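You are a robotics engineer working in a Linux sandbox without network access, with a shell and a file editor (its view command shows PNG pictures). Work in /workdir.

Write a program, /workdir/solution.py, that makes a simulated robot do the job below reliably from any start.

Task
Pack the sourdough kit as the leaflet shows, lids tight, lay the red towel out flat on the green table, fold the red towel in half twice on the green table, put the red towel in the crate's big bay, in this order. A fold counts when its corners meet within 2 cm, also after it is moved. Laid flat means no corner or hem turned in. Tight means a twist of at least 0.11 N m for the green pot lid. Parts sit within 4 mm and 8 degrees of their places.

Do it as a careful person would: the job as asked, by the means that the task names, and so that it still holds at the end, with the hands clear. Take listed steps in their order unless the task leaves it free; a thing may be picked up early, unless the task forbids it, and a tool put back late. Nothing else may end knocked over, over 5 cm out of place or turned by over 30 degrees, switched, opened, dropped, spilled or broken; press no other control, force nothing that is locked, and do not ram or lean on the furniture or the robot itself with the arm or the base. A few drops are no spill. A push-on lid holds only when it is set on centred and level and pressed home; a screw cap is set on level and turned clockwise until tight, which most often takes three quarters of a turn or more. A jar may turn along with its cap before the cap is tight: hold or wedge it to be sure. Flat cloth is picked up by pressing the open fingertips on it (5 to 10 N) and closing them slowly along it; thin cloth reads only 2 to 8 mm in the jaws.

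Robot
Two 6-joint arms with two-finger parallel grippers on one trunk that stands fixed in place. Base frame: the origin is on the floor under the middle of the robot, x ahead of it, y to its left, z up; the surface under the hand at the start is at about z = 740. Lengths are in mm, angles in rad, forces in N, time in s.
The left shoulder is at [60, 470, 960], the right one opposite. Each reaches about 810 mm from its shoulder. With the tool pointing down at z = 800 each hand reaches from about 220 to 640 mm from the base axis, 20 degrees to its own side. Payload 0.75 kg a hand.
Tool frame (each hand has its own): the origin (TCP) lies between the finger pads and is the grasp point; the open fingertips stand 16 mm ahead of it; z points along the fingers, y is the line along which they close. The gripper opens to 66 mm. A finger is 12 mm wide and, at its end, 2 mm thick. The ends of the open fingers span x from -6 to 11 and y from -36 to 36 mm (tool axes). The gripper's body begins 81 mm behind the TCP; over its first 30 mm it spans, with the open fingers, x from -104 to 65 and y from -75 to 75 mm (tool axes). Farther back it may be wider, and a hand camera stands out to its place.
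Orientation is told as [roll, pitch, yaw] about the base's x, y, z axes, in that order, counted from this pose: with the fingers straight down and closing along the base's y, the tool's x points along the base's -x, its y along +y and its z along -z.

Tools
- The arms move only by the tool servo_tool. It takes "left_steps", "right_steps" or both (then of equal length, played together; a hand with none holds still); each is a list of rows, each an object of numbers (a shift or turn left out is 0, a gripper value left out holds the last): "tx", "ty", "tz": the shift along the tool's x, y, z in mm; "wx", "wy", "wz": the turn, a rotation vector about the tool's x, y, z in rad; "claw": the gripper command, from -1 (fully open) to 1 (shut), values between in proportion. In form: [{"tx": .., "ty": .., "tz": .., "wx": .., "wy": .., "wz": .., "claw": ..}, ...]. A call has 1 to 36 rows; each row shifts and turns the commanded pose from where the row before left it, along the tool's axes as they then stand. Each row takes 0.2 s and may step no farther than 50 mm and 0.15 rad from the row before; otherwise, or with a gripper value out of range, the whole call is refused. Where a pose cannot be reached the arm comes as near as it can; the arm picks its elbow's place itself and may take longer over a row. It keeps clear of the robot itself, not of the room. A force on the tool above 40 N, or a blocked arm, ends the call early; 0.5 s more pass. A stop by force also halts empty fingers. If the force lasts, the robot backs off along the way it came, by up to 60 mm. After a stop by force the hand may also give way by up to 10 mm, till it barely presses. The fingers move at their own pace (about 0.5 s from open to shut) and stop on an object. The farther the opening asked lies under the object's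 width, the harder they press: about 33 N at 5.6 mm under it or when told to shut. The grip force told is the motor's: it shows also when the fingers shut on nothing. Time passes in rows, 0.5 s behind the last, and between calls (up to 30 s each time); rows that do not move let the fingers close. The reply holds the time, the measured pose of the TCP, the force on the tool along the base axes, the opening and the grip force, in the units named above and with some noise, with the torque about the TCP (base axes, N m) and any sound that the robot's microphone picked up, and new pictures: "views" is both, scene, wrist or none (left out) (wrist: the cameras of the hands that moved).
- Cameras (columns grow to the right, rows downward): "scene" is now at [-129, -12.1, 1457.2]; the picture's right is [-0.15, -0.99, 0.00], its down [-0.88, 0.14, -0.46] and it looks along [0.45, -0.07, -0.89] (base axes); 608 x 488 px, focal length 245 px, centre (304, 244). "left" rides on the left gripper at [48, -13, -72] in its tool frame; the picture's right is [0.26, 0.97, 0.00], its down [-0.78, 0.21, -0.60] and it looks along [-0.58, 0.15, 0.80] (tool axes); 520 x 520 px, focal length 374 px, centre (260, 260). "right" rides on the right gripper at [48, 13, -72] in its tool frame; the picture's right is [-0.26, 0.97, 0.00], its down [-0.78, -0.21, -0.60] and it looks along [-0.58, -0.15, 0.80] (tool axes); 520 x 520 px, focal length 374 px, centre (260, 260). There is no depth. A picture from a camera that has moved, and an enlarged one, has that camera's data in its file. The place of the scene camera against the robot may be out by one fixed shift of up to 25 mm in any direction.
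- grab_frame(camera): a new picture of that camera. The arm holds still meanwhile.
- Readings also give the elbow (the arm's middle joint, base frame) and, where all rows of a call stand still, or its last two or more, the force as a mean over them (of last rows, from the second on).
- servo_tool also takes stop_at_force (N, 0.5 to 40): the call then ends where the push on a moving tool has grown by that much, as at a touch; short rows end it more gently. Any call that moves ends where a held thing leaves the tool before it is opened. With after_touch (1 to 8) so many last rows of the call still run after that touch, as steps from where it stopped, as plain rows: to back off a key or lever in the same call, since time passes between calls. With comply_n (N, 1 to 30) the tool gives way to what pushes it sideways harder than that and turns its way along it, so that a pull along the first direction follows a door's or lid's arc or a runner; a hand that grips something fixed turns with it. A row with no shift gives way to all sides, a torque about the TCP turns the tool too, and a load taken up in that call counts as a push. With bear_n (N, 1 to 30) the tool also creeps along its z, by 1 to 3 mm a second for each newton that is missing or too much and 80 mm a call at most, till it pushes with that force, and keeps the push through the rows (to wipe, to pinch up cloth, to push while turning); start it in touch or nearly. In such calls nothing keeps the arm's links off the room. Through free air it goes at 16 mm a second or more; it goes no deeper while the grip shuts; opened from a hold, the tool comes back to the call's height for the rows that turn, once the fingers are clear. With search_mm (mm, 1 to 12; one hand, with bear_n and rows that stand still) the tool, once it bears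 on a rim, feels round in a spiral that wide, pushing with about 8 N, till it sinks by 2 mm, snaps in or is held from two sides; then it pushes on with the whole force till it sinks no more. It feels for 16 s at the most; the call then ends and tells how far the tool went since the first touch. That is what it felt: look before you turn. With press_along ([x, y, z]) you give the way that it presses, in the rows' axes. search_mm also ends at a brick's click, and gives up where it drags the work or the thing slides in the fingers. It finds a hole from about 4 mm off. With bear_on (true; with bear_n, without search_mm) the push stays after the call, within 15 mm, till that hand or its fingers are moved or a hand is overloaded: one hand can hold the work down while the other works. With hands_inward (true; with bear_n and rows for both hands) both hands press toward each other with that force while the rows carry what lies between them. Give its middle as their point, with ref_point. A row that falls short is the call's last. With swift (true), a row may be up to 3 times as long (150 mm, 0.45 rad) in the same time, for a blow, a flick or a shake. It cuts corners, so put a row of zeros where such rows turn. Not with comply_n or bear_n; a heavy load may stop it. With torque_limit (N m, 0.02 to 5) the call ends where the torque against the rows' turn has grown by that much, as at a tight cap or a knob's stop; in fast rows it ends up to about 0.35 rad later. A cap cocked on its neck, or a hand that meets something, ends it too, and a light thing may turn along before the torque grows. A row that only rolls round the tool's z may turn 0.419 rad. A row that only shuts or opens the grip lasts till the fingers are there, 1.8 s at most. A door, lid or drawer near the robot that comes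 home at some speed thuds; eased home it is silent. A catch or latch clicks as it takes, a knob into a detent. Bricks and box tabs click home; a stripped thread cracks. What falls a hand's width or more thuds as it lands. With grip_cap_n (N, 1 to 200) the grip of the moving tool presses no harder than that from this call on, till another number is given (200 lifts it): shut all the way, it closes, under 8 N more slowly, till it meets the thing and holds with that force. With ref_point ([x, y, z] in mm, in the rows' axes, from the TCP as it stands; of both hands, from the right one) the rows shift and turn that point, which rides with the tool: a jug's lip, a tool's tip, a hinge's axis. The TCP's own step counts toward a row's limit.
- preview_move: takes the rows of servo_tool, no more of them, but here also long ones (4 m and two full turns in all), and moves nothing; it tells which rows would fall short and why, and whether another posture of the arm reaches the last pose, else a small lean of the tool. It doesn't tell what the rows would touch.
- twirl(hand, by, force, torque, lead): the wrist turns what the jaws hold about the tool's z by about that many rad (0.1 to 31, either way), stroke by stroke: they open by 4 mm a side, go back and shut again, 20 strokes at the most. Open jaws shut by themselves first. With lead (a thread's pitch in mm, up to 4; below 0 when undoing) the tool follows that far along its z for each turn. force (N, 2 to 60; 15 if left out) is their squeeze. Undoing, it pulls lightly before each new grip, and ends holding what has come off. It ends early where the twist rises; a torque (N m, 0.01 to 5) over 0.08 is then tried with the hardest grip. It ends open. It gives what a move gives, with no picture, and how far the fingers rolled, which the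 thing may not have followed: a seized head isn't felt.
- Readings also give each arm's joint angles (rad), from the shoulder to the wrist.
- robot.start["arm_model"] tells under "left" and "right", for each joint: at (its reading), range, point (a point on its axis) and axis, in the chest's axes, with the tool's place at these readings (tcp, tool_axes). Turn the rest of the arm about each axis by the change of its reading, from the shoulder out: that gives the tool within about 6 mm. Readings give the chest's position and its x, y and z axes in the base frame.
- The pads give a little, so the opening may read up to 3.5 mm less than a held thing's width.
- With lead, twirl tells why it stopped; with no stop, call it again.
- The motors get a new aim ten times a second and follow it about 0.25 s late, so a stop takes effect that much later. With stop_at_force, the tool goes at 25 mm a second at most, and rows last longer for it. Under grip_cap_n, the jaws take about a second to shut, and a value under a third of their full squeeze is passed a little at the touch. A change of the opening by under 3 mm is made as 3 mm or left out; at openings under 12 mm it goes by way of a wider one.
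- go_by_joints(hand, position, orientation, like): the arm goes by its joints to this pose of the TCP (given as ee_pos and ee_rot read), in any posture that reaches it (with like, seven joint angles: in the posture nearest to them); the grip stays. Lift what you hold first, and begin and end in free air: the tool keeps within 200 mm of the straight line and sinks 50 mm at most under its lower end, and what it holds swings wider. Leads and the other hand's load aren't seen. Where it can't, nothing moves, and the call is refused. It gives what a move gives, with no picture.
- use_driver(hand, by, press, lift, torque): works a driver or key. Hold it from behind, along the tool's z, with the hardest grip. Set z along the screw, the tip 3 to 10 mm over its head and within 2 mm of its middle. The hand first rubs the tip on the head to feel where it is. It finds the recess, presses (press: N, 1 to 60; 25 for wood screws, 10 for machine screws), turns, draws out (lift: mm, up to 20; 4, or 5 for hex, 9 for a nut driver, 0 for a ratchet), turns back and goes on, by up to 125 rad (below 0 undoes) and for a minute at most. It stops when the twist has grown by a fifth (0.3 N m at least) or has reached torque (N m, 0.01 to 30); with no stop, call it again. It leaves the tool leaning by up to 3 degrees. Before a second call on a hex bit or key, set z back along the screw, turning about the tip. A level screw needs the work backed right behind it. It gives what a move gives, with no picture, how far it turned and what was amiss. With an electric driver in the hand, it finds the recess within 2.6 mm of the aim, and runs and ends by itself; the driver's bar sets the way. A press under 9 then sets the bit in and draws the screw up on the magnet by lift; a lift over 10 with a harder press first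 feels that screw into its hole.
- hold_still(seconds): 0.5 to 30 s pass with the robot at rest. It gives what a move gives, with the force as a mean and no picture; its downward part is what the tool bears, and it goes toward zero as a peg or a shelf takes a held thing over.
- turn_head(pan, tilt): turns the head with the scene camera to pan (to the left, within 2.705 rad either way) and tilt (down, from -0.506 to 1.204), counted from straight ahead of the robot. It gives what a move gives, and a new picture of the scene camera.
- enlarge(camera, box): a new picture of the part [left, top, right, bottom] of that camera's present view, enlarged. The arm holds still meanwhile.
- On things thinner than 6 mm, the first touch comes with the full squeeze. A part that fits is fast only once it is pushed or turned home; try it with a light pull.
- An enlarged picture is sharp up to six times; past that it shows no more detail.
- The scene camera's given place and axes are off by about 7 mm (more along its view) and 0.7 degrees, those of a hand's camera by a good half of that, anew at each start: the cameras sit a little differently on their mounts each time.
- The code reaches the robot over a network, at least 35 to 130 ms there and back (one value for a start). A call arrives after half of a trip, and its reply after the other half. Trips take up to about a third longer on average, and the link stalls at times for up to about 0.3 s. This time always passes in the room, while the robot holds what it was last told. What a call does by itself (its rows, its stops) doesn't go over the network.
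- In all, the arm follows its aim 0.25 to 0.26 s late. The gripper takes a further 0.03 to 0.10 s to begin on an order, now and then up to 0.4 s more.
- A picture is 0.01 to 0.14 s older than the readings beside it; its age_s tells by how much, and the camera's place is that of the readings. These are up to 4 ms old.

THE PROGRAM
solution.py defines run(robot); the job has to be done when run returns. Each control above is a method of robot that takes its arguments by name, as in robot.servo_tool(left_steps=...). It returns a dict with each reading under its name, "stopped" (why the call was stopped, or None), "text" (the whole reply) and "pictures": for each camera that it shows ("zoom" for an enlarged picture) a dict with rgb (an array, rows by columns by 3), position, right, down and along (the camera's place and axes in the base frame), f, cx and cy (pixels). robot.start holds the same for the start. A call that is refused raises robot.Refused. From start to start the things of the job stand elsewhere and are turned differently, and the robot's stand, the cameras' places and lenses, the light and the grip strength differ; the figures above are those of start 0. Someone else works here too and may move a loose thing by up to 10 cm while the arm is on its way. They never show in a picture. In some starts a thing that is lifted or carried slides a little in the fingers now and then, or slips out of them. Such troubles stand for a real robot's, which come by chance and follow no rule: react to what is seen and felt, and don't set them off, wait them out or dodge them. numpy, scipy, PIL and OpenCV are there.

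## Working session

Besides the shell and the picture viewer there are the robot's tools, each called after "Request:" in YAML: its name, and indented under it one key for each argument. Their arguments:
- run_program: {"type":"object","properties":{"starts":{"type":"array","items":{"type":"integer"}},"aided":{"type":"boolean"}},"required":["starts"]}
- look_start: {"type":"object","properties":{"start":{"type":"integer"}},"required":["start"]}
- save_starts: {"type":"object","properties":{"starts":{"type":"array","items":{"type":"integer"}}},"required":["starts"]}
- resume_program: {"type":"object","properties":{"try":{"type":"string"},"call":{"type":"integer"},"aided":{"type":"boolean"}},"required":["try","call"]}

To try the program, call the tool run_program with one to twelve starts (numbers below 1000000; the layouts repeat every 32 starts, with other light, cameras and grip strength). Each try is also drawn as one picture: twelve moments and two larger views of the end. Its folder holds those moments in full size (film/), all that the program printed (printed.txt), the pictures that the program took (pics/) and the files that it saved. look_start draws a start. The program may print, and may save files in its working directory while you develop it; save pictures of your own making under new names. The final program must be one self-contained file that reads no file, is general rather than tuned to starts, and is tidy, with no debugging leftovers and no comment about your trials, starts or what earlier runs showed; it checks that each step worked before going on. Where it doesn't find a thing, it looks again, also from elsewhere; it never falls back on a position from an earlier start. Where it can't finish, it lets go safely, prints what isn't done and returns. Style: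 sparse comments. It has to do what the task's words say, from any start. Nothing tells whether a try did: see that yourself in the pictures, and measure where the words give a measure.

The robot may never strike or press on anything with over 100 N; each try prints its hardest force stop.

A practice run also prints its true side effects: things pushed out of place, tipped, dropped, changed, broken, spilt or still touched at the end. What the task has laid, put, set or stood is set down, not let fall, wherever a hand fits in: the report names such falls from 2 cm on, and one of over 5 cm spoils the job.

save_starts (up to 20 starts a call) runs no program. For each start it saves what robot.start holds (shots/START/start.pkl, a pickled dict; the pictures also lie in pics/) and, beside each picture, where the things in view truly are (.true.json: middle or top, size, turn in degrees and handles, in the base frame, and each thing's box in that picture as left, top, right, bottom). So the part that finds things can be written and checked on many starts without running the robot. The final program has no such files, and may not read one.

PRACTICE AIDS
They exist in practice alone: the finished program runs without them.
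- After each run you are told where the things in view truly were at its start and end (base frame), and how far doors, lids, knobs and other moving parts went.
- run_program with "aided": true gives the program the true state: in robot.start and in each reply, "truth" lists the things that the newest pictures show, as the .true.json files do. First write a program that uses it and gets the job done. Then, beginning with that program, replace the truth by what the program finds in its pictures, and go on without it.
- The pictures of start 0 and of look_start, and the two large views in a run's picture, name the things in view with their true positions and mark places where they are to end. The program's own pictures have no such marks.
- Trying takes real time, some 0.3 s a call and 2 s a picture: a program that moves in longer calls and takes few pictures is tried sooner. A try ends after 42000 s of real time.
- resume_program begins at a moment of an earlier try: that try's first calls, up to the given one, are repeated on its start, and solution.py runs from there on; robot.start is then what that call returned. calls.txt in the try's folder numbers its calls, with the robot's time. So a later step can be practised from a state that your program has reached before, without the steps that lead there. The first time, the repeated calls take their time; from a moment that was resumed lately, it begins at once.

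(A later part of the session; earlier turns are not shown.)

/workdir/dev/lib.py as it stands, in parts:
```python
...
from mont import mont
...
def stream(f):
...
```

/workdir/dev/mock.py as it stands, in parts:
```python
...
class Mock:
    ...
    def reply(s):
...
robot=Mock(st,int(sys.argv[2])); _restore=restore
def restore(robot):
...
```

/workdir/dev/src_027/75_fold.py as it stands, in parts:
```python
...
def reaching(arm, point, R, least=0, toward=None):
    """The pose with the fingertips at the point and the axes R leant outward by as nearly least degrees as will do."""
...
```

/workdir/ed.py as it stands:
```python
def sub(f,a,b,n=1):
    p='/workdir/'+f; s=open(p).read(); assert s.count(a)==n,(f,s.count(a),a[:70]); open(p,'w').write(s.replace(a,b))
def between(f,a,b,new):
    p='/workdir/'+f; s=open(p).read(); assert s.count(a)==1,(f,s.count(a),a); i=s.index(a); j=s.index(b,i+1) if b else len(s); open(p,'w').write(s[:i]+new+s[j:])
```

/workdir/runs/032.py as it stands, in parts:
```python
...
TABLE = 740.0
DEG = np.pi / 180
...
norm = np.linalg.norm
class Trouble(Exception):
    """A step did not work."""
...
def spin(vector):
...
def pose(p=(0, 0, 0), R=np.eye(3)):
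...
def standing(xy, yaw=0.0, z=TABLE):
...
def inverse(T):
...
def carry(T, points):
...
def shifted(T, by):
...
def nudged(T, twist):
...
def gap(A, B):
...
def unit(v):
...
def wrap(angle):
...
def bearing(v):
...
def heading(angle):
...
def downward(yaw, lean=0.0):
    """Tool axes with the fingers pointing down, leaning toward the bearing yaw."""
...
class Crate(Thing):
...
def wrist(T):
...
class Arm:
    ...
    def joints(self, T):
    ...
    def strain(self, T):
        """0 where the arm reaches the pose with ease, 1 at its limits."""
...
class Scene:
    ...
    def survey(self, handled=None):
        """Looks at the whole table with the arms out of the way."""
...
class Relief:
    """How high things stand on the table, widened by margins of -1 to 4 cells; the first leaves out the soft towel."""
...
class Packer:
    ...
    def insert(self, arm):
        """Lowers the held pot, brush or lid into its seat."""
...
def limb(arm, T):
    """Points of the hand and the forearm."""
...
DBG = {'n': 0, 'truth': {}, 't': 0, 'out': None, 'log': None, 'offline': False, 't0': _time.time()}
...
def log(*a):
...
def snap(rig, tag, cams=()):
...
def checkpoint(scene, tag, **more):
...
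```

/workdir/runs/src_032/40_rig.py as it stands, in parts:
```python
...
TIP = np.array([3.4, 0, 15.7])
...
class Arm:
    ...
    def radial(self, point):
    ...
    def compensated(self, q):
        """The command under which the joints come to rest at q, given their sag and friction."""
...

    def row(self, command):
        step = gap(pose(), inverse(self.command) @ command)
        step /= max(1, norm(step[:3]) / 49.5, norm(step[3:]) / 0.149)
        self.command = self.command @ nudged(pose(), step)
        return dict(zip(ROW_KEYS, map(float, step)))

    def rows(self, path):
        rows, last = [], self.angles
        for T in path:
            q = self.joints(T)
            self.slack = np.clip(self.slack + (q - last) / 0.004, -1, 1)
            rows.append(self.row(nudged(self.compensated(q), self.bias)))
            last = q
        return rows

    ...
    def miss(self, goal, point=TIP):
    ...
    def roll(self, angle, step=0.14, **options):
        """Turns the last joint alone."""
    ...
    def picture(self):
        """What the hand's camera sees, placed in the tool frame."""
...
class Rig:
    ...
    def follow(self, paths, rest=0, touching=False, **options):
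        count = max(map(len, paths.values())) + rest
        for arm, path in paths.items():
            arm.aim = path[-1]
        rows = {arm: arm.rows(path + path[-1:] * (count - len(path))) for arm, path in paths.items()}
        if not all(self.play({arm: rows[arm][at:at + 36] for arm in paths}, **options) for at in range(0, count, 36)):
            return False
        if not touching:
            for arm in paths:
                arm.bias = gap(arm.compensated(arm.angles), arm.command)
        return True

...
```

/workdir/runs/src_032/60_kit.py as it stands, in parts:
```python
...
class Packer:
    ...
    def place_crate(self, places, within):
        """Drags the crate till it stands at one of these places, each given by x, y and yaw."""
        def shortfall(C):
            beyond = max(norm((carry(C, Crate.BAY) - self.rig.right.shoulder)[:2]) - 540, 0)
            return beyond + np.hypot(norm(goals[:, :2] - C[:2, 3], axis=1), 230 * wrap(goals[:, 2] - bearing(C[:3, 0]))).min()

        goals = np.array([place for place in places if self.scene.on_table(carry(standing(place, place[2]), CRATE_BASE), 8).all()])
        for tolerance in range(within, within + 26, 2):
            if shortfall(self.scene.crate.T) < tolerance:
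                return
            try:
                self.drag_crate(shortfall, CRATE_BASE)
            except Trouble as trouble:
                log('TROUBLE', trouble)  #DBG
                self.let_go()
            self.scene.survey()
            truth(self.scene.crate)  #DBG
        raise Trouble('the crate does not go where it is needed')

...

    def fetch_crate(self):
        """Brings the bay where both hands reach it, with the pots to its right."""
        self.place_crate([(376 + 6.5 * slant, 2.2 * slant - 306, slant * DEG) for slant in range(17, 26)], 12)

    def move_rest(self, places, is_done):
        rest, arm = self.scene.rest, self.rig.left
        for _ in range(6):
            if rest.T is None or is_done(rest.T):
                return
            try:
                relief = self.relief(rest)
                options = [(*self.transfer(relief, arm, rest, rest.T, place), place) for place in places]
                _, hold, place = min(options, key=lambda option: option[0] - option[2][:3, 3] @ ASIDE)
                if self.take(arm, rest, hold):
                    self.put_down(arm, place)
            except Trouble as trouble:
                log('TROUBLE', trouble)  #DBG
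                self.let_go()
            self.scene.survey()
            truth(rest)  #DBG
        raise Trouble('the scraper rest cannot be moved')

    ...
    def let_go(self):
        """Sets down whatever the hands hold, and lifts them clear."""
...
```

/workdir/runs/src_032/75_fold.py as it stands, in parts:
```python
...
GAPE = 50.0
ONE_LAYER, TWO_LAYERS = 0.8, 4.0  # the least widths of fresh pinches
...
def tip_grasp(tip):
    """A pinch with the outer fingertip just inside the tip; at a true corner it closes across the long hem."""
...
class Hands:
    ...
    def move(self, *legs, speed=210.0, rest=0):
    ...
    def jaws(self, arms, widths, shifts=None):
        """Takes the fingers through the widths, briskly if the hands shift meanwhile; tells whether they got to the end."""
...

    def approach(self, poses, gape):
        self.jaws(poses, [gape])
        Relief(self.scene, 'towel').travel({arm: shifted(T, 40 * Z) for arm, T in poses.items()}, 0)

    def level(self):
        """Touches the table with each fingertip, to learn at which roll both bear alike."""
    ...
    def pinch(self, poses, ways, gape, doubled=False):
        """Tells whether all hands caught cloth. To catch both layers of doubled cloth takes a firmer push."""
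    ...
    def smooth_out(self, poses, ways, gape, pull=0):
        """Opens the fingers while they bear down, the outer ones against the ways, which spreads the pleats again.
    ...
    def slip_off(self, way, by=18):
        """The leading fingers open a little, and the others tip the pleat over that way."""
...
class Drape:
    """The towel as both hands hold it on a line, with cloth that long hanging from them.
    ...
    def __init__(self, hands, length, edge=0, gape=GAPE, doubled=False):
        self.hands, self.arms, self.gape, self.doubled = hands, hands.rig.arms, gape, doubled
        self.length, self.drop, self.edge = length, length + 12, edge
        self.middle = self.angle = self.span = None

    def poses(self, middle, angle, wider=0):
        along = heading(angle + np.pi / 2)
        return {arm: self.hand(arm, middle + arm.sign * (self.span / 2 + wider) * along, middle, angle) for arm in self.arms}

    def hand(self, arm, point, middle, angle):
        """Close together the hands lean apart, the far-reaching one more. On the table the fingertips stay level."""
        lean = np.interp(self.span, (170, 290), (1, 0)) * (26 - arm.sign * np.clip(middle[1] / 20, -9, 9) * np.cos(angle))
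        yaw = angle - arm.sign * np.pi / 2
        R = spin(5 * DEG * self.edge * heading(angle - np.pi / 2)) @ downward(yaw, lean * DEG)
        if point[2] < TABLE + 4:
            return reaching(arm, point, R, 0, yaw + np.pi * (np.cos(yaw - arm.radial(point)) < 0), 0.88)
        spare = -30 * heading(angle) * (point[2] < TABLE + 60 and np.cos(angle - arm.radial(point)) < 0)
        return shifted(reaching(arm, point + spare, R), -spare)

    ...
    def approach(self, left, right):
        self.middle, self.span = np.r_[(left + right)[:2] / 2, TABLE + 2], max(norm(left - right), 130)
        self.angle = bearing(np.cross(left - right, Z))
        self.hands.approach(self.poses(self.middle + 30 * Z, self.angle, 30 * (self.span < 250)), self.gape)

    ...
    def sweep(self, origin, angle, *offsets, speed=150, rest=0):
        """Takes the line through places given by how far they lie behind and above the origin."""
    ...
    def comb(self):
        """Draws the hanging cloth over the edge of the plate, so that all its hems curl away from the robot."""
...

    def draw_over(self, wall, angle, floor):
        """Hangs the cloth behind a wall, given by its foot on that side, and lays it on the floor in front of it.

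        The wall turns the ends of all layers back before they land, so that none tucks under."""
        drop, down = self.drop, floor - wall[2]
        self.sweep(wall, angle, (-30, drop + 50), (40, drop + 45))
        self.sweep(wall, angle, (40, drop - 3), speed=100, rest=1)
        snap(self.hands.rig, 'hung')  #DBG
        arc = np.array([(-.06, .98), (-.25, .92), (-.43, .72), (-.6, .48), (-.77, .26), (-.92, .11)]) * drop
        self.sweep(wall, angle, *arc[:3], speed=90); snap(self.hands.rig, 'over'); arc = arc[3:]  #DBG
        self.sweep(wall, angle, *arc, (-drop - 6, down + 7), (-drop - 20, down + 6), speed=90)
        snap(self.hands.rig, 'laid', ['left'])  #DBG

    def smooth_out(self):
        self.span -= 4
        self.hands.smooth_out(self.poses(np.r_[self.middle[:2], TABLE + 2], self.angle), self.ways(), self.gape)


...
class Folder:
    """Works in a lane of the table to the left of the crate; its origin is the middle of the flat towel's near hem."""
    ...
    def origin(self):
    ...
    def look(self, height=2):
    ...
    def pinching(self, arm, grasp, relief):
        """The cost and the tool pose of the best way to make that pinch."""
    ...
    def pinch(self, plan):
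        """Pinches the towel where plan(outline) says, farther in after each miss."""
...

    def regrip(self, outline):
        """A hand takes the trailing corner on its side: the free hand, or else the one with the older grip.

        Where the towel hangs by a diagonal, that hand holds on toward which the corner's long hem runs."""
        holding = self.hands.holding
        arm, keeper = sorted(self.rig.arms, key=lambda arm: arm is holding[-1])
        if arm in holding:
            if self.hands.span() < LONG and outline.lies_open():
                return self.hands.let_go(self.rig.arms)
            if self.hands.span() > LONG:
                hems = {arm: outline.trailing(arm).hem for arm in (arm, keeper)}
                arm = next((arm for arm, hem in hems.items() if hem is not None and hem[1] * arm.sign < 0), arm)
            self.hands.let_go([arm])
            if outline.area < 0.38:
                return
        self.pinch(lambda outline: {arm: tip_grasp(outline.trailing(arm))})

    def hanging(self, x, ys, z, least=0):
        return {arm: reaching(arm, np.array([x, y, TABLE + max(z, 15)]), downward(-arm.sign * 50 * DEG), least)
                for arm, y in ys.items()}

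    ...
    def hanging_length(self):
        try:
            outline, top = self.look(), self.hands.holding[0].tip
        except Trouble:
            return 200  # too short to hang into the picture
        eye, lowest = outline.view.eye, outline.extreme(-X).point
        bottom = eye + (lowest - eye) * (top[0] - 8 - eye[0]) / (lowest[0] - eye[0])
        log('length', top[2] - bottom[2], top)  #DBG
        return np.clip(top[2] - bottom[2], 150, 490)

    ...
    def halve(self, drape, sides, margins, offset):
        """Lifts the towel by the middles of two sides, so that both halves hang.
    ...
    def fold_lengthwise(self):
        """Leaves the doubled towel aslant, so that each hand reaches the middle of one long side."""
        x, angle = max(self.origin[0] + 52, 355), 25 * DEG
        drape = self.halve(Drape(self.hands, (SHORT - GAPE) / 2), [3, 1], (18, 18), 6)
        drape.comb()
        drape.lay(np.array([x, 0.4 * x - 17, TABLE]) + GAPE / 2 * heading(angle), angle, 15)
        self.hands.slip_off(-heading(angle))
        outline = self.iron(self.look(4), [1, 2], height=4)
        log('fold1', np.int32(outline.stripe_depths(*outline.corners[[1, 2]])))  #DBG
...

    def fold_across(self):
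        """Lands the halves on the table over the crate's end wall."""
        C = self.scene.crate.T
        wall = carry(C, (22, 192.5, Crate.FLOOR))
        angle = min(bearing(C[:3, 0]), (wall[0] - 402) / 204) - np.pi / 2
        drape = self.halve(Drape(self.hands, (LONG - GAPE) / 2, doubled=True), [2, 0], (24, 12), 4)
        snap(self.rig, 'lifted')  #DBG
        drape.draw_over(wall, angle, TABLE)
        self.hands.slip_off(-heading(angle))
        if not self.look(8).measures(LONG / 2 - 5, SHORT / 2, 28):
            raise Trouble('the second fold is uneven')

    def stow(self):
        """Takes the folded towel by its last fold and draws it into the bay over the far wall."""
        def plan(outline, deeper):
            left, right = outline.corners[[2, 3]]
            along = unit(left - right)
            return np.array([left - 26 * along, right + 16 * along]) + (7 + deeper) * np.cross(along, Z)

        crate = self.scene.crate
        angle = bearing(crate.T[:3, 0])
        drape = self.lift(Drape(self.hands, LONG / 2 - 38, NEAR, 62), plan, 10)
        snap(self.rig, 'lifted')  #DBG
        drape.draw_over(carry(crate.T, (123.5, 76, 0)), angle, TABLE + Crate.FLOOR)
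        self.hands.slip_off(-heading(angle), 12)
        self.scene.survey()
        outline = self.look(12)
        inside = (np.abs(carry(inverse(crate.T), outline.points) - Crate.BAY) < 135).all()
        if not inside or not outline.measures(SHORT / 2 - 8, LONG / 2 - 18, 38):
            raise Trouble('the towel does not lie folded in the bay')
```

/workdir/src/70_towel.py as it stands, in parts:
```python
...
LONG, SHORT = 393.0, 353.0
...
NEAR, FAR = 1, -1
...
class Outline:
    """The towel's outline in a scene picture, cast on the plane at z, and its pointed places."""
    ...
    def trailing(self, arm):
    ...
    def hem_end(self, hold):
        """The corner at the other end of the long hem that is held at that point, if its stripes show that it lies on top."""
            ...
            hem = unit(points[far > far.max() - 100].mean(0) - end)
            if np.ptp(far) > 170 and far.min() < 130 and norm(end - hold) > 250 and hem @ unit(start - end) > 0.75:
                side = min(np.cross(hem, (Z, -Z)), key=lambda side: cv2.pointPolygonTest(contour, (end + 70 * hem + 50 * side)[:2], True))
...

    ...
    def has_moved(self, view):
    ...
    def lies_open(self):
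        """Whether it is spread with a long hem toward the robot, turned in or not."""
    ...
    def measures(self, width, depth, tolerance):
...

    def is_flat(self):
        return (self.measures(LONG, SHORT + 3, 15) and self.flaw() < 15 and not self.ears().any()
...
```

```bash
cd /workdir && python3 - <<'E'
from ed import *
f='src/40_rig.py'
sub(f,'''    def row(self, command):
        step = gap(pose(), inverse(self.command) @ command)
        step /= max(1, norm(step[:3]) / 49.5, norm(step[3:]) / 0.149)
''','''    def row(self, command, swift=False):
        step = gap(pose(), inverse(self.command) @ command)
        step /= max(1, max(norm(step[:3]) / 49.5, norm(step[3:]) / 0.149) / (3 if swift else 1))
''')
sub(f,'def rows(self, path):','def rows(self, path, swift=False):')
sub(f,'self.row(nudged(self.compensated(q), self.bias)))','self.row(nudged(self.compensated(q), self.bias), swift))')
sub(f,'''        rows = {arm: arm.rows(path + path[-1:] * (count - len(path))) for arm, path in paths.items()}
''','''        rows = {arm: arm.rows(path + path[-1:] * (count - len(path)), 'swift' in options) for arm, path in paths.items()}
''')
f='src/70_towel.py'
sub(f,"if np.ptp(far) > 170 and far.min() < 130 and norm(end - hold) > 250 and hem @ unit(start - end) > 0.75:",
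 "spans = far.min() < min(130, far.max() - 170) and 250 < norm(end - hold) < 380\n            if spans and hem @ unit(start - end) > 0.75 and end[0] < hold[0] - 90:")
f='src/75_fold.py'
between(f,'    def regrip(self, outline):','    def hanging(self','''    def regrip(self, outline):
        """A hand that holds a long hem which lies on top keeps it, and the other hand takes its end.

        Failing that, the latest grip is kept, and the other hand takes the trailing corner on its side."""
        holding, span, relief = self.hands.holding, self.hands.span(), Relief(self.scene, 'towel')
        if 0 < span < LONG and outline.lies_open():
            return self.hands.let_go(self.rig.arms)
        other = dict(itertools.permutations(self.rig.arms))
        ends = [(outline.hem_end(keeper.tip), keeper) for keeper in holding]
        options = [(self.pinching(other[keeper], tip_grasp(end), relief)[0], end, keeper) for end, keeper in ends if end]
        _, end, keeper = min([(np.inf, None, holding[-1])] + options, key=first)
        arm = other[keeper]
        log('REGRIP', arm.side, bool(end), [int(min(o[0], 999)) for o in options])  #DBG
        if arm in holding:
            self.hands.let_go([arm])
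            if not end and span < LONG and outline.area < 0.33:
                return
        self.pinch(lambda outline: {arm: tip_grasp(outline.hem_end(keeper.tip) or end if end else outline.trailing(arm))})

''')
sub(f,'''        self.middle = self.angle = self.span = None
''','''        self.middle = self.angle = self.span = None
        self.ahead = 0 * X  # the way it has been flung
''')
sub(f,"spare = -30 * heading(angle) * (point[2] < TABLE + 60 and np.cos(angle - arm.radial(point)) < 0)",
 "spare = 30 * self.ahead * (point[2] < TABLE + 80 and self.ahead @ heading(arm.radial(point)) > 0)")
between(f,'    def draw_over(','    def smooth_out(self):\n        self.span','''    def fling(self, end, angle, edge):
        """Swings the cloth back and draws it briskly down to the end, so that all its layers land trailing."""
        swing = np.array([(80, 1.1), (170, 1.1), (260, 1.1), (145, .88), (45, .34), (15, .19)]) * (edge, self.drop)
        self.ahead = -edge * heading(angle)
        self.sweep(end, angle, swing[0] + (0, 25), swing[0], rest=3)
        snap(self.hands.rig, 'hung')  #DBG
        middles = [end + behind * heading(angle) + above * Z for behind, above in swing[1:]]
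        legs = [self.poses(middle, angle) for middle in middles]
        self.hands.rig.follow({arm: [leg[arm] for leg in legs] for arm in self.arms}, touching=True, swift=True)
        log('  flung', self.hands.rig.reply['time_s'], [(arm.miss(T), arm.width) for arm, T in legs[-1].items()]); snap(self.hands.rig, 'flung')  #DBG
        self.middle = middles[-1]
        self.sweep(end, angle, (4 * edge, 12), (-6 * edge, 7), speed=80)
        snap(self.hands.rig, 'laid')  #DBG

''')
between(f,'    def fold_across(self):','','''    def fold_across(self):
        """Returns the way that the new crease faces."""
        x = self.origin[0]
        end, angle, edge = np.array([x + 165, -5, TABLE]), -63 * DEG, FAR
        V = DBG.get('V', 'A')  #DBG
        if V != 'A': end, angle, edge = np.array([x + 42, 45 if V == 'B' else 10, TABLE]), 0, NEAR  #DBG
        drape = self.halve(Drape(self.hands, (LONG - GAPE) / 2, doubled=True), [2, 0], (24, 12), 4 * edge)
        drape.comb() if V != 'A' else snap(self.rig, 'lifted')  #DBG
        drape.fling(end, angle, edge)
        DBG.get('again', lambda *a: 0)(drape, end, angle, edge)  #DBG
        if V == 'C': drape.sweep(end + (-5, -25, 0), 25 * DEG, (0, 8)); drape.sweep(end + (25, -70, 0), 55 * DEG, (0, 7)); drape.ahead = -heading(55 * DEG); snap(self.rig, 'turned')  #DBG
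        self.hands.slip_off(drape.ahead)
        if not self.look(8).is_quartered():
            raise Trouble('the second fold is uneven')
        return drape.ahead

    def towing(self, arm, T, way):
        """The tool poses that tow the folded towel, held at the edge that faces that way, over the wall into the bay."""
        C, angle, past = self.scene.crate.T, bearing(way), -np.inf
        axle, path = carry(T, TIP) - 130 * way, []
        while past < 190:
            turn = wrap(bearing(carry(C, (carry(inverse(C), axle)[1] - 110) * Y) - axle) - angle)
            angle += np.clip(turn, -0.1, 0.1)
            axle = axle + 14 * heading(angle) * (abs(turn) < 0.3)
            point = axle + 130 * heading(angle)
            past = 195 - carry(inverse(C), point)[1]
            point[2] = TABLE + np.interp(past, (-110, -30, 25, 80, 130, 190), (14, 85, 85, 52, 42, 13))
            path.append(reaching(arm, point, spin((angle - bearing(way)) * Z) @ T[:3, :3]))
        return path

    def stow(self, facing):
        """Pinches the middle of the crease that faces about that way, and tows the towel into the bay."""
        arm, crate = self.rig.right, self.scene.crate
        for deeper in (0, 2, 4, 6):
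            outline = self.look(14)
            sides = zip(np.roll(outline.corners, 1, 0), outline.corners)
            way, middle = max(((np.cross(unit(b - a), Z), (a + b) / 2) for a, b in sides), key=lambda side: side[0] @ facing)
            R = spin(8 * DEG * np.cross(Z, way)) @ downward(bearing(way) + np.pi / 2)
            T = reaching(arm, middle - (3 + deeper) * way - 12 * Z, R, 0, bearing(way) + np.pi / 2, 0.88)
            self.hands.approach({arm: T}, GAPE)
            snap(self.rig, 'nose', ['right'])  #DBG
            if not outline.has_moved(self.picture()) and self.hands.pinch({arm: T}, {arm: -way}, GAPE):
                break
            self.hands.let_go([arm])
        else:
            raise Trouble('the fingers miss the folded towel')
        path = self.towing(arm, pose(arm.tip, R) @ pose(-TIP), way)
        k = np.argmax([T[2, 3] for T in path]); self.hands.move(*[{arm: T} for T in path[:k]], speed=160); snap(self.rig, 'wall'); path = path[k:]  #DBG
        self.hands.move(*[{arm: T} for T in path], speed=160)
        snap(self.rig, 'towed')  #DBG
        self.hands.slip_off(-crate.T[:3, 1], 12)
        self.scene.survey()
        outline = self.look(12)
        if (np.abs(carry(inverse(crate.T), outline.points) - Crate.BAY) > 135).any() or not outline.is_quartered():
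            raise Trouble('the towel does not lie folded in the bay')
''')
sub('src/70_towel.py','''    def is_flat(self):''','''    def is_quartered(self):
        return self.measures(SHORT / 2, SHORT / 2, 40) and 0.17 < self.area < 0.28

    def is_flat(self):''')
between('src/90_run.py','            scene.survey()\n            packer.fetch_crate()','        except Trouble:','''            facing = folder.fold_across()
            checkpoint(scene, 'fold2', facing=facing)  #DBG
            scene.survey()
            return folder.stow(facing)
''')
between('src/60_kit.py','    def fetch_crate(self):','    def move_rest','')
E
cat > dev/x9.py <<'E'
def run(robot):
    global TWO_LAYERS
    rig, s, more = restore(robot); f = Folder(rig, s); p = Packer(rig, s)
    s.pots, s.lids, s.packed, s.parts = [], [], [], []; s.rest.T = None
    s.survey = lambda *a: None; TWO_LAYERS = 1; P0 = robot.P.copy(); Outline.is_quartered = lambda s: True
    for V, edge, cx, cy, yaw in (('A', 305, 550, -360, 0), ('B', 305, 550, -360, 0), ('C', 305, 460, -410, 0), ('A', 190, 450, -410, 20), ('B', 190, 450, -410, 0), ('C', 190, 550, -360, -9)):
        log('VARIANT', V, edge, cx, cy); DBG['V'] = V; s.table.T = standing((edge + 350, 0)); s.crate.T = standing((cx, cy), yaw * DEG); robot.P[:] = P0
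        for step in [f.fold_lengthwise, lambda: f.stow(f.fold_across())]:
            try: step()
            except Trouble as e: log('TROUBLE', e); f.hands.let_go(rig.arms)
E
export OMP_NUM_THREADS=1; python3 dev/mock.py runs/021_start10/ck_0172_flat.pkl 0 dev/x9.py 2>&1 | sed -E "s/array\([^)]*\), //g; s/, \[0, 0, 0\]//g; s/'//g" | awk '/VARIANT/{print; p=0} /fold1/{p=1} p' | cut -c1-150 | head -150
```

```text
VARIANT A 305 550 -360
fold1 [34 34 34 34 34 34 34 34 34 34 34 34 34 34]
TROUBLE the first fold is uneven
  look 0.40 23 [390.7  145.91 391.4  145.1 ] [[467, -38], [601, 19], [443, 378], [311, 319]]
   near 49 strain [0.52 1.55]
  moved True [(left, 50.0, 22), (right, 50.0, 39)]
   near 49 strain [0.09 2.07]
   near 49 strain [0.03 1.97]
pinch left [508.35 197.32 742.  ] lean 23 [-9.04  4.93  0.01] 2.5 50.0 20
pinch right [389.56 144.51 742.  ] lean 39 [ -7.65 -14.45  -0.  ] 2.5 50.0 20
   near 48 strain [0.09 1.97]
   near 49 strain [0.6  1.82]
  moved True [(left, 2.5, 19), (right, 2.5, 48)]
   near 11 strain [0.59 0.58]
  moved True [(left, 2.5, 23), (right, 2.5, 27)]
   near 12 strain [0.2  0.51]
  flung 83.20000000000043 [(2.5), (2.5)]
   near 22 strain [0.67 0.08]
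  moved True [(left, 2.5, 41), (right, 2.5, 25)]
   near 38 strain [0.67 0.1 ]
   near 39 strain [0.56 0.05]
  look 0.19 15 [149.4  146.92 160.08 206.26] [[403, -26], [541, 23], [492, 176], [306, 87]]
  look 0.19 15 [148.73 145.64 158.16 204.65] [[398, -26], [535, 23], [487, 174], [302, 87]]
   near 517 strain [0.   0.78]
   near 524 strain [0.  1.4]
pinch right [457.64  25.04 742.  ] lean 11 [-4.2  -4.96  0.  ] 2.5 50.0 9
   near 517 strain [0.   1.45]
   near 517 strain [0.   0.93]
  moved True [(right, 2.5, 12)]
  moved True [(right, 2.5, 7)]
  look 0.23 83 [202.18 107.75 281.77 200.56] [[546, -354], [640, -301], [540, -37], [418, -197]]
TROUBLE the towel does not lie folded in the bay
VARIANT B 305 550 -360
fold1 [34 34 34 34 34 34 34 34 34 34 34 34 34 34]
TROUBLE the first fold is uneven
  look 0.40 24 [390.47 145.37 391.35 145.86] [[468, -38], [601, 19], [443, 378], [310, 318]]
   near 89 strain [0.63 3.86]
  moved True [(left, 50.0, 22), (right, 50.0, 101)]
   near 123 strain [0.26 5.16]
   near 125 strain [0.21 4.05]
pinch left [511.79 189.66 742.  ] lean 23 [-9.04  5.06  0.01] 2.5 50.0 20
pinch right [392.93 137.01 742.  ] lean 101 [ -2.32 -11.28  -0.2 ] 2.5 50.0 20
   near 123 strain [0.26 4.86]
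   near 48 strain [0.6  4.69]
  moved True [(left, 2.5, 18), (right, 2.5, 46)]
   near 24 strain [0.51 0.57]
   near 24 strain [0 0]
  moved True [(left, 2.5, 26), (right, 2.5, 26)]
   near 24 strain [0 0]
  moved True [(left, 2.5, 23), (right, 2.5, 28)]
   near 24 strain [0.52 0.58]
  flung 227.5999999999963 [(2.5), (2.5)]
   near 25 strain [0.33 0.13]
  moved True [(left, 2.5, 23), (right, 2.5, 28)]
   near 25 strain [0.36 0.16]
   near 24 strain [0.31 0.12]
   near 25 strain [0.46 0.27]
   near 25 strain [0.23 0.05]
   near 25 strain [0 0]
  look 0.17 19 [149.39 139.28 190.98 138.9 ] [[375, -30], [511, -59], [485, 129], [346, 115]]
  look 0.17 19 [147.68 138.89 190.07 137.69] [[371, -30], [506, -60], [480, 128], [343, 114]]
   near 470 strain [0.   0.77]
pinch right [384.62  47.73 742.  ] lean 8 [-2.7  -5.47  0.  ] 2.5 50.0 9
   near 464 strain [0.   0.79]
  moved True [(right, 2.5, 11)]
  moved True [(right, 2.5, 8)]
  look 0.17 26 [227.56 135.89 192.33 109.29] [[441, -304], [561, -367], [604, -180], [534, -96]]
TROUBLE the towel does not lie folded in the bay
VARIANT C 305 460 -410
fold1 [34 34 34 34 34 34 34 34 34 34 34 34 34 34]
TROUBLE the first fold is uneven
  look 0.40 23 [389.82 145.59 391.5  145.65] [[467, -38], [601, 19], [444, 378], [311, 318]]
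   near 89 strain [0.62 3.87]
  moved True [(left, 50.0, 22), (right, 50.0, 101)]
   near 123 strain [0.25 5.18]
   near 125 strain [0.2  4.06]
pinch left [511.68 190.   742.  ] lean 23 [-9.04  5.06  0.01] 2.5 50.0 20
pinch right [392.84 137.29 742.  ] lean 101 [ -2.32 -11.26  -0.2 ] 2.5 50.0 20
   near 123 strain [0.25 4.88]
   near 48 strain [0.59 4.7 ]
  moved True [(left, 2.5, 18), (right, 2.5, 46)]
   near 24 strain [0.5  0.57]
   near 24 strain [0 0]
  moved True [(left, 2.5, 26), (right, 2.5, 26)]
   near 24 strain [0 0]
  moved True [(left, 2.5, 25), (right, 2.5, 26)]
   near 24 strain [0.5  0.49]
  flung 367.5999999999914 [(2.5), (2.5)]
   near 24 strain [0.31 0.17]
  moved True [(left, 2.5, 25), (right, 2.5, 26)]
   near 23 strain [1.06 0.  ]
  moved True [(left, 2.5, 26), (right, 2.5, 25)]
   near 23 strain [1.06 0.  ]
  moved True [(left, 2.5, 27), (right, 2.5, 24)]
   near 24 strain [0.22 0.  ]
   near 24 strain [0.14 0.  ]
   near 24 strain [0.1 0. ]
   near 24 strain [0.08 0.  ]
   near 24 strain [0 0]
  look 0.18 15 [143.4  170.64 126.7  212.66] [[316, -17], [462, -104], [558, -21], [388, 106]]
  look 0.18 15 [142.13 168.84 126.05 210.42] [[312, -17], [457, -103], [552, -21], [384, 105]]
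pinch right [399.5  -36.38 742.  ] lean 8 [-4.14 -4.53  0.  ] 2.5 50.0 9
  moved True [(right, 2.5, 7)]
  moved True [(right, 2.5, 7)]
  look 0.20 47 [110.33 151.04 258.88 189.3 ] [[348, -349], [477, -428], [555, -181], [376, -242]]
TROUBLE the towel does not lie folded in the bay
VARIANT A 190 450 -410
fold1 [34 34 34 34 34 34 34 34 34 34 34 34 34 34]
TROUBLE the first fold is uneven
  look 0.40 24 [390.36 145.42 391.61 145.41] [[455, -43], [588, 14], [432, 373], [299, 314]]
   near 91 strain [0.43 3.88]
  moved True [(left, 50.0, 22), (right, 50.0, 101)]
   near 121 strain [0.   5.18]
   near 124 strain [0.   4.08]
pinch left [496.56 192.34 742.  ] lean 23 [-8.96  5.02  0.02] 2.5 50.0 20
pinch right [377.46 140.23 742.  ] lean 101 [ -1.97 -11.34  -0.2 ] 2.5 50.0 20
   near 123 strain [0.   4.88]
   near 44 strain [0.57 4.74]
  moved True [(left, 2.5, 19), (right, 2.5, 46)]
   near 19 strain [0.57 0.51]
  moved True [(left, 2.5, 23), (right, 2.5, 27)]
   near 12 strain [0.   0.54]
  flung 513.5999999999867 [(2.5), (2.5)]
   near 11 strain [0.   0.18]
  moved True [(left, 2.5, 33), (right, 2.5, 25)]
   near 11 strain [0.   0.21]
   near 11 strain [0.   0.16]
   near 14 strain [0.41 0.3 ]
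   near 14 strain [0.   0.08]
   near 16 strain [0 0]
  look 0.19 25 [158.67 142.93 141.98 224.02] [[357, -22], [492, 23], [452, 160], [241, 84]]
  look 0.19 27 [159.42 141.69 138.98 222.85] [[354, -22], [488, 23], [448, 157], [237, 85]]
   near 514 strain [0.   1.19]
pinch right [411.94  26.88 742.  ] lean 8 [-3.8  -4.61  0.  ] 2.5 50.0 9
   near 506 strain [0.   1.19]
   near 507 strain [0.   0.82]
  moved True [(right, 2.5, 7)]
  moved True [(right, 2.5, 7)]
  look 0.19 14 [237.39 126.61 217.88 109.65] [[444, -420], [514, -315], [373, -148], [301, -231]]
TROUBLE the towel does not lie folded in the bay
VARIANT B 190 450 -410
fold1 [34 34 34 34 34 34 34 34 34 34 34 34 34 34]
TROUBLE the first fold is uneven
  look 0.40 23 [390.43 145.58 391.73 145.14] [[455, -43], [589, 14], [431, 373], [299, 314]]
  moved True [(left, 50.0, 22), (right, 50.0, 47)]
pinch left [499.78 185.05 742.  ] lean 23 [-8.93  5.19  0.01] 2.5 50.0 20
pinch right [380.89 132.47 742.  ] lean 47 [ -5.32 -15.41   0.05] 2.5 50.0 20
  moved True [(left, 2.5, 19), (right, 2.5, 44)]
   near 25 strain [0.49 0.67]
  moved True [(left, 2.5, 26), (right, 2.5, 26)]
```

```bash
cd /workdir && python3 - <<'E'
from ed import *
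f='src/75_fold.py'
sub(f,"(26 - arm.sign * np.clip(middle[1] / 20, -9, 9) * np.cos(angle))","(28 + 10 * arm.sign * np.sin(angle))")
sub(f,"the far-reaching one more","the nearer one more")
sub(f,"0.4 * x - 17","0.4 * x - 50")
sub(f,"""            T = reaching(arm, middle - (3 + deeper) * way - 12 * Z, R, 0, bearing(way) + np.pi / 2, 0.88)
""","""            T = reaching(arm, middle - (28 + deeper) * way - 12 * Z, R, 0, bearing(way) + np.pi / 2, 0.8)
            T = shifted(T, GAPE / 2 * way)
""")
sub(f,"""    def approach(self, poses, gape):
        self.jaws(poses, [gape])
""","""    def approach(self, poses, gape):
        if any(arm.strain(T) > 1.1 for arm, T in poses.items()):
            raise Trouble('the towel cannot be reached')
        self.jaws(poses, [gape])
""")
sub(f,"""        self.hands.approach(self.poses(self.middle + 30 * Z""","""        if any(arm.strain(T) > 1.1 for arm, T in self.poses(self.middle, self.angle).items()):
            raise Trouble('the towel cannot be reached')
        self.hands.approach(self.poses(self.middle + 30 * Z""")
sub(f,"""        return {arm: self.hand(arm, middle + arm.sign * (self.span / 2 + wider) * along, middle, angle) for arm in self.arms}

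    def hand(self, arm, point, middle, angle):""","""        return {arm: self.hand(arm, middle + arm.sign * (self.span / 2 + wider) * along, angle) for arm in self.arms}

    def hand(self, arm, point, angle):""")
sub(f,"def hand(self, arm, point, middle, angle):","def hand(self, arm, point, angle):")
sub('dev/x9.py',"""        for step in [f.fold_lengthwise, lambda: f.stow(f.fold_across())]:
""","""        def strip():
            x = max(f.origin[0] + 52, 355); robot.P[:] = np.array([x, .4 * x - 50, 741]) + np.abs(robot.U[:, :1] - SHORT / 2) * heading(25 * DEG) + (robot.U[:, 1:] - LONG / 2) * heading(115 * DEG)
        for step in [strip, lambda: f.stow(f.fold_across())]:
""")
E
export OMP_NUM_THREADS=1; python3 dev/mock.py runs/021_start10/ck_0172_flat.pkl 0 dev/x9.py 2>&1 | sed -E "s/array\([^)]*\), //g; s/, \[0, 0, 0\]//g; s/'//g; s/  */ /g; s/(left|right), [0-9.]*, //g; s/moved True//; s/strain//" | cut -c1-70 | tr '\n' '|' | sed 's/VARIANT/\n/g'
```

```text
RESUME mock 0|
 A 305 550 -360| look 0.50 2 [391.79 175.9 392.19 175.69] [[448, -80], [608, -6], [442|  [(18), (37)]|pinch left [501.56 164.56 742. ] lean 19 [-9.75 5.47 0.01] 2.5 50.0 20|pinch right [374.96 105.23 742. ] lean 37 [ -5.94 -16.17 0.05] 2.5 50.|  [(16), (40)]|  [(18), (36)]| flung 20.399999999999977 [(2.5), (2.5)]|  [(35), (48)]| look 0.21 32 [177.61 138.71 168.98 217. ] [[410, -46], [532, 17], [50| look 0.21 31 [176.18 137.75 167.42 214.48] [[405, -46], [527, 17], [5|pinch right [453.4 10.2 742. ] lean 11 [-4.28 -4.88 0. ] 2.5 50.0 9|  [(12)]|  [(7)]| look 0.25 73 [176.26 234.61 240.4 188.06] [[444, -258], [616, -419], |TROUBLE the towel does not lie folded in the bay|
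 B 305 550 -360| look 0.50 2 [391.79 175.9 392.19 175.69] [[448, -80], [608, -6], [442|  [(18), (37)]|pinch left [504.95 157.32 742. ] lean 19 [-9.39 5.81 0.01] 2.5 50.0 20|pinch right [378.35 97.99 742. ] lean 37 [ -6.43 -16.2 0.05] 2.5 50.0 |  [(16), (38)]|  [(28), (28)]|  [(28), (28)]| flung 99.00000000000061 [(2.5), (2.5)]|  [(28), (28)]| look 0.21 55 [161.62 176.81 280.68 140.68] [[383, -41], [538, -126], | look 0.21 55 [160.12 175.13 278.34 139.91] [[378, -41], [532, -125], |pinch right [388.2 43.19 742. ] lean 8 [-2.73 -5.48 0. ] 2.5 50.0 9|  [(11)]|  [(7)]| look 0.22 63 [269.5 185.4 275.57 145.3 ] [[504, -407], [625, -265], [|TROUBLE the towel does not lie folded in the bay|
 C 305 460 -410| look 0.50 2 [391.86 176.21 392.12 176.01] [[448, -80], [608, -6], [44|  [(18), (37)]|pinch left [505.12 157.42 742. ] lean 19 [-9.4 5.81 0.01] 2.5 50.0 20|pinch right [378.36 97.96 742. ] lean 37 [ -6.43 -16.2 0.05] 2.5 50.0 |  [(16), (38)]|  [(28), (28)]|  [(28), (28)]| flung 173.3999999999988 [(2.5), (2.5)]|  [(28), (28)]| near 44  [1.03 0. ]|  [(42), (23)]| near 22  [1.48 0. ]| near 45  [1.07 0. ]|  [(36), (19)]| look 0.21 41 [160. 125.19 292.25 170.34] [[457, -95], [581, -77], [38| look 0.21 40 [158.61 124.08 289.58 169.22] [[452, -94], [575, -76], [|pinch right [398.33 -30.06 742. ] lean 8 [-4.11 -4.59 0. ] 2.5 50.0 9|  [(7)]|  [(7)]| look 0.36 53 [419.89 115.52 251.22 216.66] [[408, -351], [520, -322],|TROUBLE the towel does not lie folded in the bay|
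 A 190 450 -410| look 0.50 1 [391.84 175.77 392.03 176.25] [[436, -85], [596, -11], [4|  [(18), (37)]|pinch left [489.95 159.65 742. ] lean 19 [-9.63 5.57 0.02] 2.5 50.0 20|pinch right [362.97 100.55 742. ] lean 37 [ -5.65 -15.97 0.05] 2.5 50.|  [(16), (38)]|  [(18), (36)]| flung 254.3999999999952 [(2.5), (2.5)]|  [(27), (36)]| look 0.22 22 [184.47 133.83 167.65 234.14] [[371, -37], [491, 22], [4| look 0.22 22 [183.1 132.74 166.2 232.33] [[367, -36], [486, 22], [450|pinch right [414.69 17.8 742. ] lean 8 [-3.97 -4.59 0. ] 2.5 50.0 9|  [(7)]|  [(7)]| look 0.26 192 [291.63 357.49 367.72 269.02] [[325, -300], [578, -553]|TROUBLE the towel does not lie folded in the bay|
 B 190 450 -410| look 0.50 2 [391.85 175.9 392.11 176.12] [[436, -85], [596, -11], [43|  [(18), (37)]|pinch left [493.15 152.4 742. ] lean 19 [-9.29 5.97 0.01] 2.5 50.0 20|pinch right [366.26 93.16 742. ] lean 37 [ -6.11 -16.11 0.05] 2.5 50.0|  [(16), (37)]|  [(28), (28)]|  [(28), (28)]| flung 328.1999999999929 [(2.5), (2.5)]|  [(38), (28)]| look 0.20 25 [171.07 152.54 212.39 156.79] [[329, -39], [477, -75], [| look 0.20 25 [171.2 151.24 209.49 155.77] [[325, -38], [472, -75], [4|pinch right [332.77 50.8 742. ] lean 8 [-2.26 -5.65 0.01] 2.5 50.0 9|  [(7)]|  [(7)]| look 0.19 46 [207.37 150.04 218.64 169.22] [[366, -289], [446, -416],|TROUBLE the towel does not lie folded in the bay|
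 C 190 550 -360| look 0.50 2 [391.76 175.93 392.17 176.09] [[436, -85], [596, -11], [4|  [(18), (37)]|pinch left [493.17 152.4 742. ] lean 19 [-9.29 5.97 0.01] 2.5 50.0 20|pinch right [366.27 93.17 742. ] lean 37 [ -6.11 -16.11 0.05] 2.5 50.0|  [(16), (37)]|  [(28), (28)]|  [(28), (28)]| flung 401.99999999999056 [(2.5), (2.5)]|  [(40), (28)]| near 58  [1.32 0.06]|  [(38), (23)]| near 27  [1.14 0. ]| near 45  [0.88 0. ]|  [(36), (19)]| look 0.23 23 [148.63 230.29 136.51 221.39] [[270, -20], [474, -127], | look 0.22 21 [147.15 222.45 135. 226. ] [[267, -19], [464, -123], [52|pinch right [378.92 -47.02 742. ] lean 8 [-3.94 -4.53 0. ] 2.5 50.0 9|  [(16)]|  [(7)]| look 0.27 57 [256.29 154.86 232.27 205.2 ] [[526, -411], [624, -292],|TROUBLE the towel does not lie folded in the bay|time 490.1999999999872|
```

```bash
cd /workdir && cat > dev/t72.py <<'E'
def run(robot):
    rig, s, more = restore(robot); f = Folder(rig, s)
    np.set_printoptions(precision=2)
    def orient(arm, p, angle, lean, flip):
        yaw = angle - arm.sign * np.pi / 2
        R = downward(yaw, lean * DEG) @ spin(np.pi * flip * Z)
        axis = np.cross(heading(arm.radial(p)), Z)
        for e in range(0, 60):
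            T = pose(p, spin(e * DEG * axis) @ R) @ pose(-TIP)
            if norm(wrist(T) - arm.shoulder) < 580: return T, e
        return T, 99
    for name, end, angle, edge in (('A305', (480, -5), -63, -1), ('A190', (433, -5), -63, -1), ('B305', (357, 45), 0, 1), ('B190', (310, 45), 0, 1), ('C', (340, 0), 0, 1)):
      for leans, flips in (((19, 35) if angle else (26, 26), (0, 0)), ((0, 33) if angle else (10, 22), (1, 0))):
        swing = np.array([(80, 1.1), (170, 1.1), (260, 1.1), (145, .88), (45, .34), (15, .19), (-30, .04)]) * (edge, 183)
        Q = {}; near = []; E = []
        for b, z in swing:
            m = np.r_[end, TABLE + z] + b * heading(angle * DEG); Ts = []
            for arm, lean, flip in zip(rig.arms, leans, flips):
                T, e = orient(arm, m + arm.sign * 71 * heading((angle + 90) * DEG), angle * DEG, lean, flip); Ts.append(T); Q.setdefault(arm, []).append(arm.joints(T)); E.append(e)
            near.append(cKDTree(limb(rig.left, Ts[0])).query(limb(rig.right, Ts[1]))[0].min())
        print(name, leans, flips, 'near', int(min(near)), 'extra', E[0::2], E[1::2])
        for arm in rig.arms:
            q = np.array(Q[arm]); print('    ', arm.side[0], 'max rad/s', np.abs(np.diff(q, axis=0)).max(0) * 5, 'q5min %.2f' % q[:, 4].min(), 'q6 %.2f..%.2f' % (q[:, 5].min(), q[:, 5].max()))
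E
python3 dev/mock.py runs/021_start10/ck_0172_flat.pkl 0 dev/t72.py; grep -h "joints allow" -r runs/029_start10/printed.txt runs/029_start10/calls.txt | head -3; python3 - <<'E'
import sys; sys.path.insert(0,'/workdir/dev')
from lib import *
t=0;n=0
for name,k,r,_ in stream('029_start10'):
    if k.get('swift') and n<6:
        rows=k.get('left_steps') or k.get('right_steps'); n+=1
        print(len(rows),[int(norm([x['tx'],x['ty'],x['tz']])) for x in rows],'dt %.2f'%(r['time_s']-t),{a:b for a,b in r.items() if 'allow' in a or 'reach' in a})
    t=r.get('time_s',t)
E
```

```text
RESUME mock 0
A305 (19, 35) (0, 0) near 32 extra [18, 0, 0, 0, 18, 26, 38] [0, 0, 21, 0, 0, 0, 0]
     l max rad/s [0.67 1.95 2.63 0.73 2.32 0.82] q5min 0.71 q6 2.10..2.43
     r max rad/s [0.75 1.4  2.52 1.25 2.17 2.01] q5min 0.32 q6 0.86..1.34
A305 (0, 33) (1, 0) near 16 extra [10, 0, 0, 0, 10, 17, 30] [0, 2, 22, 0, 0, 0, 0]
     l max rad/s [0.61 1.9  2.35 0.   1.6  0.61] q5min 0.63 q6 -1.26..-1.02
     r max rad/s [0.75 1.26 2.6  1.14 2.23 1.86] q5min 0.34 q6 0.82..1.25
A190 (19, 35) (0, 0) near 33 extra [7, 0, 0, 0, 8, 15, 27] [0, 0, 18, 0, 0, 0, 0]
     l max rad/s [0.68 1.8  2.18 0.48 1.28 0.74] q5min 0.88 q6 2.01..2.24
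     r max rad/s [0.72 1.36 2.51 1.25 2.11 1.5 ] q5min 0.34 q6 0.98..1.61
A190 (0, 33) (1, 0) near 28 extra [1, 0, 0, 0, 1, 8, 20] [0, 0, 19, 0, 0, 0, 0]
     l max rad/s [0.59 2.32 2.68 0.   1.42 0.59] q5min 0.84 q6 -1.31..-1.09
     r max rad/s [0.72 1.4  2.57 1.01 2.17 1.57] q5min 0.35 q6 0.94..1.44
B305 (26, 26) (0, 0) near 33 extra [0, 0, 18, 0, 0, 0, 0] [0, 9, 31, 1, 0, 0, 0]
     l max rad/s [0.61 1.42 2.68 0.98 2.22 1.16] q5min 0.38 q6 1.08..1.54
     r max rad/s [0.64 0.98 3.23 1.28 2.4  2.17] q5min 0.48 q6 -1.41..-0.91
B305 (10, 22) (1, 0) near 38 extra [0, 4, 24, 0, 0, 0, 0] [0, 12, 33, 4, 0, 0, 0]
     l max rad/s [0.64 1.22 2.97 0.3  2.38 0.91] q5min 0.57 q6 -2.32..-2.01
     r max rad/s [0.65 0.71 2.87 1.11 2.18 1.94] q5min 0.55 q6 -1.34..-0.85
B190 (26, 26) (0, 0) near 33 extra [0, 0, 6, 0, 0, 0, 0] [0, 0, 19, 0, 0, 0, 0]
     l max rad/s [0.72 1.4  3.03 1.37 2.14 1.04] q5min 0.30 q6 1.05..1.62
     r max rad/s [0.73 1.42 2.62 0.67 2.26 1.35] q5min 0.39 q6 -1.19..-0.87
B190 (10, 22) (1, 0) near 38 extra [0, 0, 14, 0, 0, 0, 0] [0, 2, 21, 0, 0, 0, 0]
     l max rad/s [0.74 1.26 2.48 0.16 2.2  0.68] q5min 0.49 q6 -2.40..-2.10
     r max rad/s [0.73 1.31 2.76 0.57 2.33 1.25] q5min 0.46 q6 -1.14..-0.81
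C (26, 26) (0, 0) near 33 extra [0, 0, 20, 0, 0, 0, 0] [0, 0, 20, 0, 0, 0, 0]
     l max rad/s [0.67 1.4  2.64 0.78 2.24 1.43] q5min 0.37 q6 0.97..1.33
     r max rad/s [0.66 1.48 2.74 0.71 2.27 1.37] q5min 0.41 q6 -1.34..-1.00
C (10, 22) (1, 0) near 38 extra [0, 8, 27, 0, 0, 0, 0] [0, 1, 22, 0, 0, 0, 0]
     l max rad/s [0.68 0.84 3.06 0.38 2.41 1.09] q5min 0.61 q6 -2.45..-2.07
     r max rad/s [0.67 1.48 2.86 0.62 2.35 1.33] q5min 0.46 q6 -1.25..-0.93
time 0
11 [89, 89, 89, 89, 89, 89, 0, 0, 0, 0, 0] dt 1.20 {'left hand out of reach, approached as far as the arm can': 'row 1 (row 1: joint 5 at its end (1 is at the shoulder); short by 63.0 mm and 0.0 rad)', 'right hand out of reach, approached as far as the arm can': 'row 1 (row 1: the arm is stretched; short by 54.0 mm and 0.0 rad)', "left joints allow a turn about the tool's z of": [4.363, -1.571], "right joints allow a turn about the tool's z of": [1.396, -4.538]}
15 [29, 59, 59, 59, 49, 39, 29, 19, 9, 0, 0, 0, 0, 0, 0] dt 0.80 {'left hand out of reach, approached as far as the arm can': 'row 1 (row 1: joint 5 at its end (1 is at the shoulder); short by 26.0 mm and 0.0 rad)', 'right hand out of reach, approached as far as the arm can': 'row 1 (row 1: the arm is stretched; short by 28.0 mm and 0.0 rad)', "left joints allow a turn about the tool's z of": [4.363, -1.571], "right joints allow a turn about the tool's z of": [1.396, -4.538]}
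15 [69, 139, 139, 139, 109, 79, 59, 39, 19, 0, 0, 0, 0, 0, 0] dt 0.80 {'left hand out of reach, approached as far as the arm can': 'row 1 (row 1: joint 5 at its end (1 is at the shoulder); short by 68.0 mm and 0.0 rad)', 'right hand out of reach, approached as far as the arm can': 'row 1 (row 1: the arm is stretched; short by 69.0 mm and 0.0 rad)', "left joints allow a turn about the tool's z of": [4.363, -1.571], "right joints allow a turn about the tool's z of": [1.396, -4.538]}
```

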